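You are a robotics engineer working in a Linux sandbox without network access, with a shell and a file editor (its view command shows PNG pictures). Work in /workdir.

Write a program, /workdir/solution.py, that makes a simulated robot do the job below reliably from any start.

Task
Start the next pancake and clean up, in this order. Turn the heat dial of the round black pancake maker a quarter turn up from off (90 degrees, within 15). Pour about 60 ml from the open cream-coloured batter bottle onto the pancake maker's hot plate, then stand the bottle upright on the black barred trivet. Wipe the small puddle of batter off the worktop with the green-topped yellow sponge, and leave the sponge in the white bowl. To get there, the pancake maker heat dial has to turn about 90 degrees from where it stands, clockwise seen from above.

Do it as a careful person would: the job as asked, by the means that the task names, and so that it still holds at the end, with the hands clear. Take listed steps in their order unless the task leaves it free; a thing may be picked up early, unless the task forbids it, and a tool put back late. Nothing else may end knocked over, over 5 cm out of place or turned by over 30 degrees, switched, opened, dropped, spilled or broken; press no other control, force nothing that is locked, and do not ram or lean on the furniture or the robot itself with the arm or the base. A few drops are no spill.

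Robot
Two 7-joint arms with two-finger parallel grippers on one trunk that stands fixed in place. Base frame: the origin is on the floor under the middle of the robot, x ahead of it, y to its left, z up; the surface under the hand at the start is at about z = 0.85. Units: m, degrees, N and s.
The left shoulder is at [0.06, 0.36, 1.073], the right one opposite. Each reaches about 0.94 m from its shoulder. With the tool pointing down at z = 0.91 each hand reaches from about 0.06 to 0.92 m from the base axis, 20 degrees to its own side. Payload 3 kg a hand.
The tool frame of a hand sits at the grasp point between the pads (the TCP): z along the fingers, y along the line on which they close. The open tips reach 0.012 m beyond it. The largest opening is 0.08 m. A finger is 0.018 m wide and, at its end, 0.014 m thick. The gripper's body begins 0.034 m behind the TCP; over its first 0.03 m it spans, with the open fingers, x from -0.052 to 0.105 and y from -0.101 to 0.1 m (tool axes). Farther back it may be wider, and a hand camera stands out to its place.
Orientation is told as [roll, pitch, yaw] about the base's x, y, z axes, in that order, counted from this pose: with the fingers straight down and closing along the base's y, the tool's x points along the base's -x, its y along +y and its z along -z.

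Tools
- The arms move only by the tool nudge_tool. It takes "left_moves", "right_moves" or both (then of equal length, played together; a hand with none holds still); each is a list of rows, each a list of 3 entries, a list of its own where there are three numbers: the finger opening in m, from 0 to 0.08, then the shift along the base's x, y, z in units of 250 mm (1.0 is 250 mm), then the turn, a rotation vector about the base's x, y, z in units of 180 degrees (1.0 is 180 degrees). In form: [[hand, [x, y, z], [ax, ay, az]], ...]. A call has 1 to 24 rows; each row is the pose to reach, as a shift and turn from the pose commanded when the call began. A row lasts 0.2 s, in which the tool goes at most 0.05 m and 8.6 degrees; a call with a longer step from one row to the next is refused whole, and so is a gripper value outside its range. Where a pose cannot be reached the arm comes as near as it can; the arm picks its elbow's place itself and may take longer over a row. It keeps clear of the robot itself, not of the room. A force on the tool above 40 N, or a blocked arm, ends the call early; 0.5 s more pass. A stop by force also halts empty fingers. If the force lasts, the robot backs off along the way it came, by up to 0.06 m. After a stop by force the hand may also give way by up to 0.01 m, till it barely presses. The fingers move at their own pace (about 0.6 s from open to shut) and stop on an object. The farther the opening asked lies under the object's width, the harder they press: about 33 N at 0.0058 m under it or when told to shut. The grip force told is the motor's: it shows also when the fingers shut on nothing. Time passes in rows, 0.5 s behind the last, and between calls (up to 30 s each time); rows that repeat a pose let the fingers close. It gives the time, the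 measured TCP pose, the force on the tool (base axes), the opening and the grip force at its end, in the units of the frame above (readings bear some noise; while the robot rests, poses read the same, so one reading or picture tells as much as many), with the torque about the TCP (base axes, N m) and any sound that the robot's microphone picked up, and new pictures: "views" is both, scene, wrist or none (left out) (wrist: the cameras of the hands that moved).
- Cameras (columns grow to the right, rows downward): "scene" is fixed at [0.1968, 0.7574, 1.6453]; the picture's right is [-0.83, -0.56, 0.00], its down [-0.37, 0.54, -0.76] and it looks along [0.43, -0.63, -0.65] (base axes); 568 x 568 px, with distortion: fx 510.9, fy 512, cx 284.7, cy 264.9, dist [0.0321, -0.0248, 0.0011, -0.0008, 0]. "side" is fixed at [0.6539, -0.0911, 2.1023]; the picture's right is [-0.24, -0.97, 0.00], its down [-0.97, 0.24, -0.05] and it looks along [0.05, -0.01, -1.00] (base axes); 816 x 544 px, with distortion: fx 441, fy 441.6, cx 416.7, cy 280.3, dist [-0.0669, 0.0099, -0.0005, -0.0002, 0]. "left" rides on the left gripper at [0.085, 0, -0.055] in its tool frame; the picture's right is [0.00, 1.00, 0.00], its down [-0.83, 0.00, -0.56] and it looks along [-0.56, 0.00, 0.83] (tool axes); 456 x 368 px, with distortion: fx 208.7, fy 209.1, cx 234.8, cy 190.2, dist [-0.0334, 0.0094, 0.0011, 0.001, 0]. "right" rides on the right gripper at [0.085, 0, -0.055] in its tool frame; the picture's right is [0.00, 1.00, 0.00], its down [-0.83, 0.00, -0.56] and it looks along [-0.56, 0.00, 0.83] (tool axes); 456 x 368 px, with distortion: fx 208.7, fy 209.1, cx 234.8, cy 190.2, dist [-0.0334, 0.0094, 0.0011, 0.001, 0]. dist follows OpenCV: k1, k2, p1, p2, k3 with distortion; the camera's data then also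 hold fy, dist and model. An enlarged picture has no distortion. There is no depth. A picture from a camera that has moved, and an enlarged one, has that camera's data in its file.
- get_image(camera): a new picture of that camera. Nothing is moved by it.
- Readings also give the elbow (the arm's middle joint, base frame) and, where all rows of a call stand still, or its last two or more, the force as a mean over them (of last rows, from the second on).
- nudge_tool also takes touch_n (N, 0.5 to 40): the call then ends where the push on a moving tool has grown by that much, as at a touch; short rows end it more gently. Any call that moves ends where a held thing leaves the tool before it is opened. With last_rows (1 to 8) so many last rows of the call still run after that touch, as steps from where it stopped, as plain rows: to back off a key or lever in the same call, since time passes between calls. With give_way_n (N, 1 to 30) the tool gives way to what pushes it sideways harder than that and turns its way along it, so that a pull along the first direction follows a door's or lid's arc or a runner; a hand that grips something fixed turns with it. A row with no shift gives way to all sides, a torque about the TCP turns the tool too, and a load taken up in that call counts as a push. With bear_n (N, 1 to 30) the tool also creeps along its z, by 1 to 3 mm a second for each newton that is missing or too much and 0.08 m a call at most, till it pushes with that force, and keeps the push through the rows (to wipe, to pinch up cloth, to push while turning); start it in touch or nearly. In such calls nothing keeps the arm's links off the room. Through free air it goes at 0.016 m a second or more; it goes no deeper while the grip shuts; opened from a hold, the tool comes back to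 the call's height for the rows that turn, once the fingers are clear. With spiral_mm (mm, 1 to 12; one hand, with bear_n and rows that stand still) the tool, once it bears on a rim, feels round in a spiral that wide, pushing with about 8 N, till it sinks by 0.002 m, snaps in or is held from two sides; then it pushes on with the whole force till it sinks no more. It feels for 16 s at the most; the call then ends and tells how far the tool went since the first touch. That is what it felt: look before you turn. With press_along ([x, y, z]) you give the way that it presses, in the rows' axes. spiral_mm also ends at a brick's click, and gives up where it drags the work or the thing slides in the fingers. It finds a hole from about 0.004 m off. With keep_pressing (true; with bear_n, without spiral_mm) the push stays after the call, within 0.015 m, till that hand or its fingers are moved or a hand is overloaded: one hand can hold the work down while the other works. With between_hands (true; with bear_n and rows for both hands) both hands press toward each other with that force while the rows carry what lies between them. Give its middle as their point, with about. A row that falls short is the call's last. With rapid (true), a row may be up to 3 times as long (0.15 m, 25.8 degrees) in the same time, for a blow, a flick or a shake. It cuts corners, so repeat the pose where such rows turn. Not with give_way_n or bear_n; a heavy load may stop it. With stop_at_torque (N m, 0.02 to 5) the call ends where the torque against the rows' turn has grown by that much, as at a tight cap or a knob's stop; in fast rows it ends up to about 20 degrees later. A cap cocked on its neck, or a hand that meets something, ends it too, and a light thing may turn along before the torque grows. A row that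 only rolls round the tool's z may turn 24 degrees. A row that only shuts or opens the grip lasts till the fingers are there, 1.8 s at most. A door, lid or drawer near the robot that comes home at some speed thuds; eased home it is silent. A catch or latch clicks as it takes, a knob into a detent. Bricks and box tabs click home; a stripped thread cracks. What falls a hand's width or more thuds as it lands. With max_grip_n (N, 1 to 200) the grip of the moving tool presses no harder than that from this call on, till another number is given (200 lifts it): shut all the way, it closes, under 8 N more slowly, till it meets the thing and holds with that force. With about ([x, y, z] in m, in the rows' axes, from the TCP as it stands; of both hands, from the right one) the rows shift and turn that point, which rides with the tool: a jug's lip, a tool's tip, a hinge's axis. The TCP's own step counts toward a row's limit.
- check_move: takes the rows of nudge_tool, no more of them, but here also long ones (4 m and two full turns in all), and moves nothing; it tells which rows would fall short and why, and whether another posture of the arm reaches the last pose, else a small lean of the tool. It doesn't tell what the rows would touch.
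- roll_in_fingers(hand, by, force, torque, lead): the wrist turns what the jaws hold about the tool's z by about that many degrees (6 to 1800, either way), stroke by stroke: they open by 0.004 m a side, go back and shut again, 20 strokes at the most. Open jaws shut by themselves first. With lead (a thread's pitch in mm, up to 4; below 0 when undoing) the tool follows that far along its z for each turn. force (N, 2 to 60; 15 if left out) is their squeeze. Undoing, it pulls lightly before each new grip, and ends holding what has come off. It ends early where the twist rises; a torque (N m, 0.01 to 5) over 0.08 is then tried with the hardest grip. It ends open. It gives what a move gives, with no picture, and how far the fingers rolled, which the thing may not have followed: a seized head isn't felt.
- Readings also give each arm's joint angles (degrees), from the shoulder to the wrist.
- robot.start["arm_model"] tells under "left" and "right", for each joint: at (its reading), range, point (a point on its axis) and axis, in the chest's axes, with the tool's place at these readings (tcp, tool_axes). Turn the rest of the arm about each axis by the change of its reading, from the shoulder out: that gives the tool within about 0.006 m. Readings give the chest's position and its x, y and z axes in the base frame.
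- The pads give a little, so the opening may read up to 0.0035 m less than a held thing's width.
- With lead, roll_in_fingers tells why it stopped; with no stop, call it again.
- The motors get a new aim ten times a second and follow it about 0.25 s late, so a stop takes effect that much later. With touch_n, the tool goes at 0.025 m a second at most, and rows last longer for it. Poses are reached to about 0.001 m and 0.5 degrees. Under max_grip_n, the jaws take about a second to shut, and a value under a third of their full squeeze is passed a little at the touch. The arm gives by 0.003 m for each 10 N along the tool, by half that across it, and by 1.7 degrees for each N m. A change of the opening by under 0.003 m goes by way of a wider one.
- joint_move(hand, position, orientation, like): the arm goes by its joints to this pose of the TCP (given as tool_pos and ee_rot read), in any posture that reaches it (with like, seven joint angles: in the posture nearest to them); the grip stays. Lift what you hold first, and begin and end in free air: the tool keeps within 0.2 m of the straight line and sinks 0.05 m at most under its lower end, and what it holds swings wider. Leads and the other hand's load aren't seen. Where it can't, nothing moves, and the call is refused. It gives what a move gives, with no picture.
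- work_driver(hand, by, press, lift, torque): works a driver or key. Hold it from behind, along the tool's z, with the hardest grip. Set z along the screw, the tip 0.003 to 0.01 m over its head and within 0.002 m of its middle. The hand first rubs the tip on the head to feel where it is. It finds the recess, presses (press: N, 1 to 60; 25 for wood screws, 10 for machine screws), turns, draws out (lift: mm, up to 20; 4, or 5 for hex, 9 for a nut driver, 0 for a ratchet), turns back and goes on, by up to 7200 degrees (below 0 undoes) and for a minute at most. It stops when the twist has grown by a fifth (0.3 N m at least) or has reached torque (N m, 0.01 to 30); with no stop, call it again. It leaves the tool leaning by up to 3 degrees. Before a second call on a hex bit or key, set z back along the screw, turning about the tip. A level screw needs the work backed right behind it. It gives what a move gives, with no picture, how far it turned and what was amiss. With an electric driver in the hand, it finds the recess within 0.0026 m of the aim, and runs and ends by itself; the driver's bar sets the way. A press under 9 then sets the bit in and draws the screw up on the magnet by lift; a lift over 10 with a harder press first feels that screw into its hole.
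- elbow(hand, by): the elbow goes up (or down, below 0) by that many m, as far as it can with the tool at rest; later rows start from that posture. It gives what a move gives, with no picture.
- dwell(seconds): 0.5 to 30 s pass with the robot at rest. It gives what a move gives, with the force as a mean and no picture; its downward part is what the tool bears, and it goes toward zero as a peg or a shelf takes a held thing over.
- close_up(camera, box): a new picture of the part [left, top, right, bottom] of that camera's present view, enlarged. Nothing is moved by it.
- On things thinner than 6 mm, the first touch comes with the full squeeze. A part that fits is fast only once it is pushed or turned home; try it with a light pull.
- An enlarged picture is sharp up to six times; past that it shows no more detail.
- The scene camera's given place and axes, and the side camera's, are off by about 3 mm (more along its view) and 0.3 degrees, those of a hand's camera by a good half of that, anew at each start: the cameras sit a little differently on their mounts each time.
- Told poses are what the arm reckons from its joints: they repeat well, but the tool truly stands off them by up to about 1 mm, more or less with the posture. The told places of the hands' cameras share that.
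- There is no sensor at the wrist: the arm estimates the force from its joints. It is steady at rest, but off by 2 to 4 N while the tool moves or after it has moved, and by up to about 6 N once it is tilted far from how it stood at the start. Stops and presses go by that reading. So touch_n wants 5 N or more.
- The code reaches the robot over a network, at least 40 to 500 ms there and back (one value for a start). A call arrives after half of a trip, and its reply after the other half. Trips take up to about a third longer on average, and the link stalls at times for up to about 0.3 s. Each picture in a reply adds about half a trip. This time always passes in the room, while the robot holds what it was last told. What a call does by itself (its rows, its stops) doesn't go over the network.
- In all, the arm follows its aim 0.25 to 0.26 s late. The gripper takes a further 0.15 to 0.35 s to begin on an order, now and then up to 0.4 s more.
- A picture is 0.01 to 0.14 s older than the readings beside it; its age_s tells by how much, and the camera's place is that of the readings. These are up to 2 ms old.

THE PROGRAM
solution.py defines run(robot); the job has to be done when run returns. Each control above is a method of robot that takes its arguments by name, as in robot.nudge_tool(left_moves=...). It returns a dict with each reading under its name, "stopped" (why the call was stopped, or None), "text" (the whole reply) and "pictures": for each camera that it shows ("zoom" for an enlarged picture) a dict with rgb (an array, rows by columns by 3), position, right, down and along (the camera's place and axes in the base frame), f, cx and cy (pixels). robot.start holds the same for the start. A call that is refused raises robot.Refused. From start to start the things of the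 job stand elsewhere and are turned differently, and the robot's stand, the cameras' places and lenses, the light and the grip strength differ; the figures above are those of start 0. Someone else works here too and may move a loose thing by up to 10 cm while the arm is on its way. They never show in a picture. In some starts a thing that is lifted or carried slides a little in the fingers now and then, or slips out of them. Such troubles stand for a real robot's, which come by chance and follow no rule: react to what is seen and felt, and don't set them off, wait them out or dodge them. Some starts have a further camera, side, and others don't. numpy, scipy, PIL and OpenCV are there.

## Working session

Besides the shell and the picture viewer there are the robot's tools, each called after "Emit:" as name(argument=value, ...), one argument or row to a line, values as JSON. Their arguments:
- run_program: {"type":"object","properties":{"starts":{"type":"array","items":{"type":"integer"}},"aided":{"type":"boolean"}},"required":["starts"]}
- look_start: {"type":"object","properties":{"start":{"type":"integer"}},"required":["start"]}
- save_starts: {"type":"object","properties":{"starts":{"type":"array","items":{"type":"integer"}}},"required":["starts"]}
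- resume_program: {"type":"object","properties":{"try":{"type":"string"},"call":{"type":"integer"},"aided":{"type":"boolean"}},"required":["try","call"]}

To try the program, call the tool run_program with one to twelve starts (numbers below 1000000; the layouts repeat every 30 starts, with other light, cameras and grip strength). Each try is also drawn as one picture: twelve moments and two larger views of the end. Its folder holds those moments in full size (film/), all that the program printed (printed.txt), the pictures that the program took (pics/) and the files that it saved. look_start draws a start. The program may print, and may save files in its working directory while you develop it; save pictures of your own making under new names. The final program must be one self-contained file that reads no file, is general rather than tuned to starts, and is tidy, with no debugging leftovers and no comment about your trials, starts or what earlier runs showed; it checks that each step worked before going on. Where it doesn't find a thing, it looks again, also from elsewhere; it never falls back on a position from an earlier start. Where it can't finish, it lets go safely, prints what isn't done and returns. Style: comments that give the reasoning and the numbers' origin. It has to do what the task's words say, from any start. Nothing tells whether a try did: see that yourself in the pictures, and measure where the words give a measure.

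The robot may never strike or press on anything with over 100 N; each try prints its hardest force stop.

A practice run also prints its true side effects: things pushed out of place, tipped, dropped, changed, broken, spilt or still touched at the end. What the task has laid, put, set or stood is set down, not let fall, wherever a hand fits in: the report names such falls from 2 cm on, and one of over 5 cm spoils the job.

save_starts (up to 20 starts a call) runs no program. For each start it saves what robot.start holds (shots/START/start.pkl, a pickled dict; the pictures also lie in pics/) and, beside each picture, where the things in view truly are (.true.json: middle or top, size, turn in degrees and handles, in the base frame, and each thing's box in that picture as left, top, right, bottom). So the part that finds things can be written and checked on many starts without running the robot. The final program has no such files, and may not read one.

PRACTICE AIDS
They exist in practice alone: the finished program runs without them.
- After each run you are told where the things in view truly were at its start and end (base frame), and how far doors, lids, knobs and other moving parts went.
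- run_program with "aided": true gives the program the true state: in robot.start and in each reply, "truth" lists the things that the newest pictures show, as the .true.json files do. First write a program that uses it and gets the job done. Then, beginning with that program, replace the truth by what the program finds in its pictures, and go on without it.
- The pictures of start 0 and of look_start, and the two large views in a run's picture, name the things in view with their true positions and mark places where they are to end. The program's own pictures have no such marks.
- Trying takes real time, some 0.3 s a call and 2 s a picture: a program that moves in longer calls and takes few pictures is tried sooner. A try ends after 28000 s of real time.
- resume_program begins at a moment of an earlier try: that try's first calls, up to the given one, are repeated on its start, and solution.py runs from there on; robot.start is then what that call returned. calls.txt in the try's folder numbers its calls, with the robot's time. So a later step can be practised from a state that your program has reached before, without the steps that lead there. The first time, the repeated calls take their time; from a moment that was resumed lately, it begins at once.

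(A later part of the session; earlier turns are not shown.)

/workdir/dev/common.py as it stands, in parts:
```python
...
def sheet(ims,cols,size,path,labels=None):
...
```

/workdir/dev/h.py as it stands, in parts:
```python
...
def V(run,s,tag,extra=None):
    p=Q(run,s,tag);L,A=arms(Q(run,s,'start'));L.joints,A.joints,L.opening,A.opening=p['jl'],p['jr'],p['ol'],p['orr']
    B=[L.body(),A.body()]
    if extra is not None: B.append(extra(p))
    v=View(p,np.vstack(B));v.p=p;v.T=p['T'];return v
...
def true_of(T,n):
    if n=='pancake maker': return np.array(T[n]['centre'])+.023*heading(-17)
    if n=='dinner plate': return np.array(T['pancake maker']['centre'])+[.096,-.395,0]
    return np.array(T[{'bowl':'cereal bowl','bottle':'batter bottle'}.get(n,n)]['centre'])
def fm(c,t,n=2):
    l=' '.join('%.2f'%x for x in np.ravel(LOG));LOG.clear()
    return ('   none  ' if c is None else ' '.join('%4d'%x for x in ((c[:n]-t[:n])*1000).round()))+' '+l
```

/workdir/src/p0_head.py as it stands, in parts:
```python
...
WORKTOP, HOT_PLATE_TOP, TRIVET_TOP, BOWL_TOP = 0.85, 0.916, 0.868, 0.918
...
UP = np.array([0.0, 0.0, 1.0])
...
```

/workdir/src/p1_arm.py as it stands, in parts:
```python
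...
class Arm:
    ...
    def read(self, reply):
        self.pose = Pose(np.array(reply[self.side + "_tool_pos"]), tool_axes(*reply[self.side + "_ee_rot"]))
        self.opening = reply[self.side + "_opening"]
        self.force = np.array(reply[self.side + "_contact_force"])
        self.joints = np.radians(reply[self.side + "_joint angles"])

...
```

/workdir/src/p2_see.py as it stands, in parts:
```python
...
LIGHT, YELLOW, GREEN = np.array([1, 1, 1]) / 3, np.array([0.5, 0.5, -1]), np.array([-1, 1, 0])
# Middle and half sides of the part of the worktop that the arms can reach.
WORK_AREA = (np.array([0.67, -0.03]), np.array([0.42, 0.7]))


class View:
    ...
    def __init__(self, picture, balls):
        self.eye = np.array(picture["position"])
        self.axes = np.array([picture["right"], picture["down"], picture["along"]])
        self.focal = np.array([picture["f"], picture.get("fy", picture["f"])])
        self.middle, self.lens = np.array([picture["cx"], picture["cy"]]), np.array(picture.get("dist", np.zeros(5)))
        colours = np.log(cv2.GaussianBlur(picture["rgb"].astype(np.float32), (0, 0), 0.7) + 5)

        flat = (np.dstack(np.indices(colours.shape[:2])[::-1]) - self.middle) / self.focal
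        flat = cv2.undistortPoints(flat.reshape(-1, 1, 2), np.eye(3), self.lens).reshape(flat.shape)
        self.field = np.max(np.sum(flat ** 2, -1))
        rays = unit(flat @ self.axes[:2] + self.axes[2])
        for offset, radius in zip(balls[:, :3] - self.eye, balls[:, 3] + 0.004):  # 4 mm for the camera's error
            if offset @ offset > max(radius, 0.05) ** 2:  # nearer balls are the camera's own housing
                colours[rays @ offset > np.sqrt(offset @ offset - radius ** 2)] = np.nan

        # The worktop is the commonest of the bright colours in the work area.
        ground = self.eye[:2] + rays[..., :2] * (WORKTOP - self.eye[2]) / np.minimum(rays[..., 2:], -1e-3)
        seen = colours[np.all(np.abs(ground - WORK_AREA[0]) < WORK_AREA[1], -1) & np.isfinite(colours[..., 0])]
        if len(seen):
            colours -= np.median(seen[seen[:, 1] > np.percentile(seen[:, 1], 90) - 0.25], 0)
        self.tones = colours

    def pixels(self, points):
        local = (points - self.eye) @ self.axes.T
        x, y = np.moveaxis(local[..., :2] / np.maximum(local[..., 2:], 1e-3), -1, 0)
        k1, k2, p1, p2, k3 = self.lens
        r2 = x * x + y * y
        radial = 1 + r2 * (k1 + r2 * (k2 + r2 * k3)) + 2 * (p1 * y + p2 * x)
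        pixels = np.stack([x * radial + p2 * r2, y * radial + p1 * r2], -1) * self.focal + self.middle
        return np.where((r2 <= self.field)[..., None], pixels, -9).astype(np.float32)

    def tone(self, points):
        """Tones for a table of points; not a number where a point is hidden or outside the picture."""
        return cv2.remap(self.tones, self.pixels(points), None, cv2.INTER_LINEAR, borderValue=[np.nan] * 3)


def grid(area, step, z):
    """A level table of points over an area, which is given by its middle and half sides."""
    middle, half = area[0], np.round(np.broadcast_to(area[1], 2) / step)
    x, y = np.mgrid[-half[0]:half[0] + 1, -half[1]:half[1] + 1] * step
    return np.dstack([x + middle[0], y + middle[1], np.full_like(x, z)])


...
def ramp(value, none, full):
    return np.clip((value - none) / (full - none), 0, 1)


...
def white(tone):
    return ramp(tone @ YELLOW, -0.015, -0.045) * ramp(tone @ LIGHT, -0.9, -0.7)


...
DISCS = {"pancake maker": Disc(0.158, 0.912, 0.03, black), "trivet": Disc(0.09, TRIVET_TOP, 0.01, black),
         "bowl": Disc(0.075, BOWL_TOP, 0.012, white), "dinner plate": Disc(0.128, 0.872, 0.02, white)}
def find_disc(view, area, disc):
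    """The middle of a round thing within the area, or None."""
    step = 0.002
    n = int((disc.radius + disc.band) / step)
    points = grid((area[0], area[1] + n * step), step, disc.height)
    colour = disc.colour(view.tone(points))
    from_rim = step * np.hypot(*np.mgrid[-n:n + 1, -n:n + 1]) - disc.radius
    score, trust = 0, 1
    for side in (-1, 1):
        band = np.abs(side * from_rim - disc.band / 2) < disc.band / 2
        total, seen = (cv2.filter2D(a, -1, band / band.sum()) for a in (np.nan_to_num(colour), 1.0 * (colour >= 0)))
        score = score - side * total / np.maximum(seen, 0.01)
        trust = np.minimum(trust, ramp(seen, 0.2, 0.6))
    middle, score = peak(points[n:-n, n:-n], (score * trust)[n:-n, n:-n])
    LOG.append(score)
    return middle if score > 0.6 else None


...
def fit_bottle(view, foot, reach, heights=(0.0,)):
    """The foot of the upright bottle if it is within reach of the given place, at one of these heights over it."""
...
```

```bash
cd /workdir && python3 - <<'EOF'
s=open('src/p2_see.py').read()
a=s.index('        # The worktop is the commonest');b=s.index('    def pixels')
s=s[:a]+'''        # The worktop is the commonest of the bright colours in the work area.
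        self.tones = colours
        seen = self.tone(grid(WORK_AREA, 0.01, WORKTOP))
        seen = seen[np.isfinite(seen[..., 0])]
        if len(seen):
            self.tones -= np.median(seen[seen[:, 1] > np.percentile(seen[:, 1], 90) - 0.3], 0)

'''+s[b:]
open('src/p2_see.py','w').write(s)
EOF
cat > /tmp/t.py <<'EOF'
exec(open('/workdir/dev/h.py').read())
ims=[];im2=[]
for s in [6,9,11,12,13,19]:
    o=f'{s:2d}'
    for tg,e in(('o0',sponge_of),('o3',None),('o4',bottle_of)):
        v=V(13,s,tg+'_right',e);b=true_of(v.T,'bowl');o+=f' |{tg} '+fm(find_disc(v,(b,.15),DISCS['bowl']),b)
        t=v.tone(grid((b,.12),.001,.918))
        if tg!='o4':
            ims.append(np.clip(np.exp(np.nan_to_num(t,nan=-3))*200,0,255).astype(np.uint8));y=np.nan_to_num(t@YELLOW)
            im2.append(cv2.applyColorMap(np.clip(128+y*1280,0,255).astype(np.uint8),cv2.COLORMAP_JET)[...,::-1])
    for tg in('b1','b2','b3'):
        v=V(13,s,tg+'_right');b=true_of(v.T,'bottle')-.106*UP;o+=f' |{tg} '+fm(fit_bottle(v,b,.02),b)
    print(o)
sheet(ims[:6]+im2[:6]+ims[6:]+im2[6:],6,(240,240),'view/a.png')
EOF
python3 /tmp/t.py
```

```text
 6 |o0    none   0.50 |o3    none   0.50 |o4    none   0.45 |b1    1   -1 0.85 |b2   -2    2 0.98 |b3    1   -1 0.56
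 9 |o0    none   0.58 |o3    none   0.45 |o4    none   0.20 |b1    2   -4 0.70 |b2    2   -4 0.69 |b3    2   -4 0.69
11 |o0    none   0.40 |o3    none   0.37 |o4    none   0.49 |b1    1    1 0.76 |b2    4    1 0.87 |b3    4    0 0.72
12 |o0    none   0.56 |o3    none   0.42 |o4    none   0.00 |b1    2    0 0.84 |b2   -1    2 0.98 |b3   -1    2 0.81
13 |o0    none   0.55 |o3    none   0.38 |o4    none   0.44 |b1   -4    1 0.82 |b2   -5    3 0.90 |b3   -5    3 0.77
19 |o0    none   0.53 |o3    none   0.52 |o4    none   0.45 |b1   -2    2 0.77 |b2   -1    1 0.97 |b3    1   -1 0.77
```

View /workdir/view/a.png

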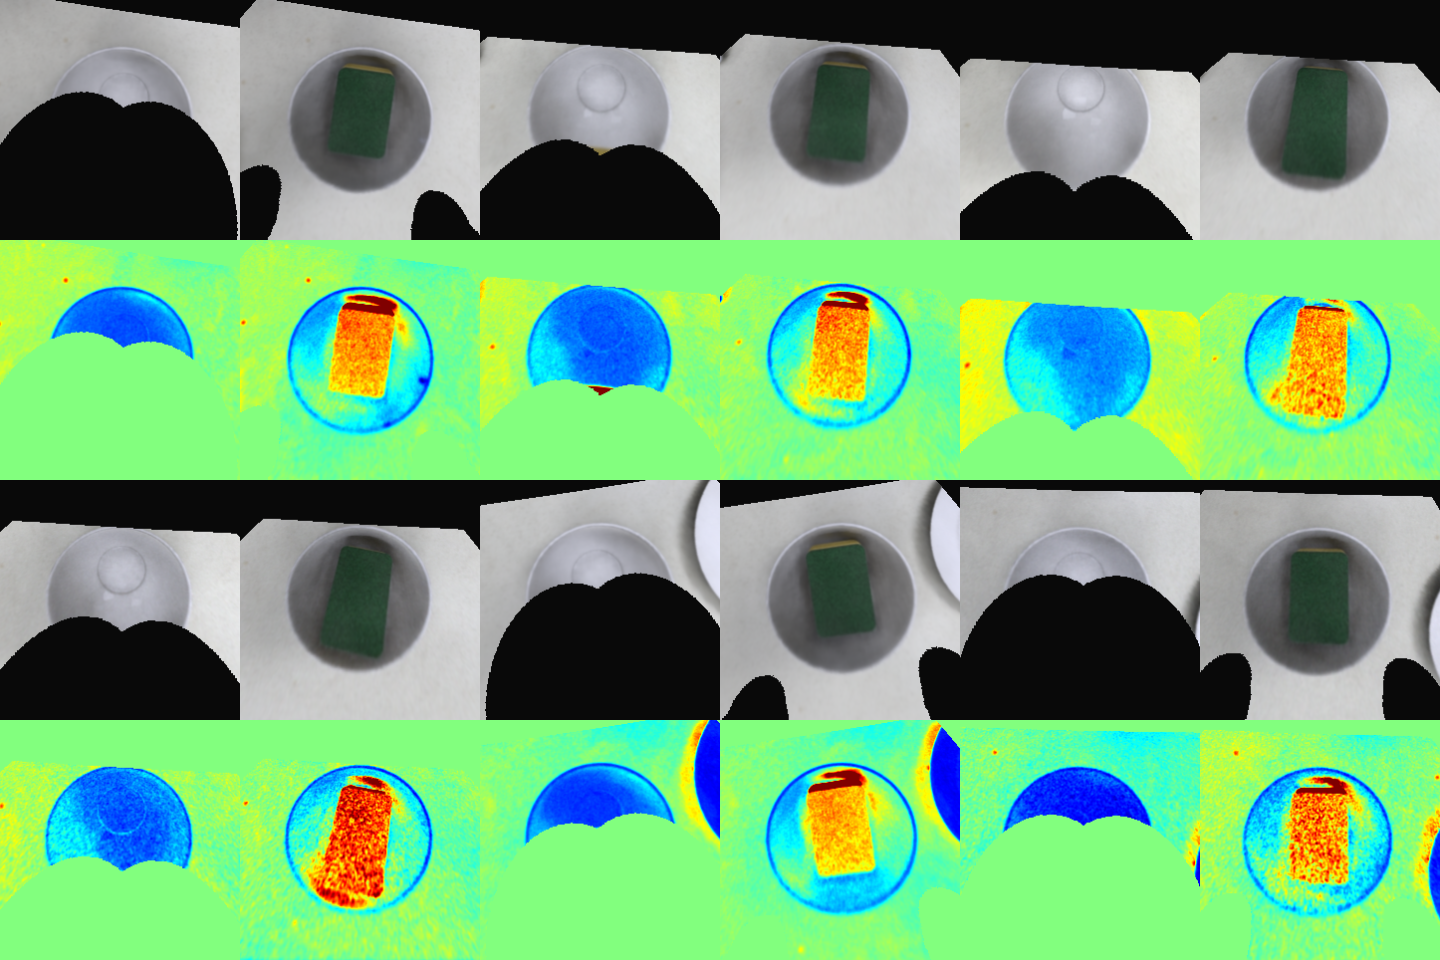

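```bash
cd /workdir && python3 - <<'EOF'
s=open('src/p2_see.py').read()
s=s.replace('''    return ramp(tone @ YELLOW, -0.015, -0.045) * ramp(tone @ LIGHT, -0.9, -0.7)''','''    shade = np.maximum(-tone @ LIGHT, 0)  # shade yellows both china and worktop
    return ramp(tone @ YELLOW - 0.08 * shade, -0.018, -0.045) * ramp(shade, 0.9, 0.7)''')
s=s.replace('''            self.tones -= np.median(seen[seen[:, 1] > np.percentile(seen[:, 1], 90) - 0.3], 0)''','''            self.ref = np.median(seen[seen[:, 1] > np.percentile(seen[:, 1], 90) - 0.3], 0); self.tones -= self.ref''')
s=s.replace('''    score, trust = 0, 1
''','''    needed = 0.35 if np.max(area[1]) <= NEARBY else 0.6  # less of the rim confirms a place than finds it
    score, trust = 0, 1
''').replace('ramp(seen, 0.2, 0.6)','ramp(seen, needed / 3, needed)')
s=s.replace('''np.array([0.42, 0.7]))
''','''np.array([0.42, 0.7]))
NEARBY = 0.02  # two sightings of a thing that has not been moved agree within this
''')
open('src/p2_see.py','w').write(s)
EOF
cat > /tmp/t.py <<'EOF'
exec(open('/workdir/dev/h.py').read())
for s in [6,9,11,12,13,19]:
    o=f'{s:2d}'
    for tg,e in(('o0',sponge_of),('o3',None),('o4',bottle_of),('s1',None)):
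        v=V(13,s,tg+'_right',e);b=true_of(v.T,'bowl');o+=f' |{tg} '+fm(find_disc(v,(b,.02) if tg!='s1' else WORK_AREA,DISCS['bowl']),b)
    v=V(13,s,'o4_scene',bottle_of);o+=' |o4s '+fm(find_disc(v,WORK_AREA,DISCS['bowl']),b)
    print(o);print('    ',' '.join('%s %.3f/%.3f'%(tg,(r:=V(13,s,tg+'_right').ref)@YELLOW,r@GREEN) for tg in 's1 b0 b1 b2 b3 b4 t3 w0 w2 w5 o3'.split()))
EOF
python3 /tmp/t.py
```

```text
 6 |o0    2    0 0.94 |o3    0    0 0.77 |o4    none   0.57 |s1   -3    0 0.82 |o4s    3   10 0.70
     s1 0.115/0.027 b0 0.110/0.027 b1 0.113/0.025 b2 0.112/0.024 b3 0.151/0.013 b4 0.157/0.007 t3 0.117/0.027 w0 0.105/0.026 w2 0.112/0.028 w5 0.114/0.029 o3 0.114/0.029
 9 |o0   -2   -1 0.86 |o3   -5   -1 0.77 |o4  -12    1 0.66 |s1  -11   -2 0.83 |o4s    8   -2 0.80
     s1 0.117/-0.016 b0 0.121/-0.018 b1 0.120/-0.018 b2 0.120/-0.017 b3 0.120/-0.018 b4 0.160/-0.037 t3 0.123/-0.017 w0 0.120/-0.018 w2 0.120/-0.015 w5 0.117/-0.015 o3 0.123/-0.017
11 |o0   -1   -3 0.83 |o3   -1   -3 0.80 |o4  -11    9 0.73 |s1   -9   -1 0.83 |o4s    none   0.56
     s1 0.080/0.025 b0 0.083/0.026 b1 0.085/0.023 b2 0.084/0.023 b3 0.099/0.013 b4 0.122/0.006 t3 0.083/0.024 w0 0.083/0.024 w2 0.084/0.027 w5 0.091/0.022 o3 0.085/0.025
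12 |o0    0   -1 0.92 |o3   -1   -2 0.77 |o4    none   0.00 |s1   -1   -1 0.87 |o4s   -1    6 0.64
     s1 0.198/-0.057 b0 0.196/-0.055 b1 0.199/-0.056 b2 0.192/-0.055 b3 0.220/-0.057 b4 0.243/-0.079 t3 0.200/-0.056 w0 0.197/-0.056 w2 0.197/-0.053 w5 0.200/-0.064 o3 0.200/-0.056
13 |o0   -3    0 0.93 |o3   -2    1 0.73 |o4    none   0.57 |s1   -2    0 0.88 |o4s    2    6 0.62
     s1 0.088/-0.004 b0 0.094/-0.006 b1 0.096/-0.007 b2 0.093/-0.007 b3 0.112/-0.011 b4 0.128/-0.024 t3 0.098/-0.005 w0 0.091/-0.006 w2 0.107/-0.006 w5 0.092/-0.004 o3 0.095/-0.006
19 |o0    0   -2 0.89 |o3    2   -3 0.78 |o4    1   -1 0.63 |s1   -1   -3 0.85 |o4s   -5    6 0.64
     s1 0.101/0.003 b0 0.102/0.002 b1 0.103/0.002 b2 0.100/0.003 b3 0.121/-0.002 b4 0.142/-0.019 t3 0.106/0.003 w0 0.099/0.002 w2 0.100/0.001 w5 0.099/0.003 o3 0.100/0.002
```

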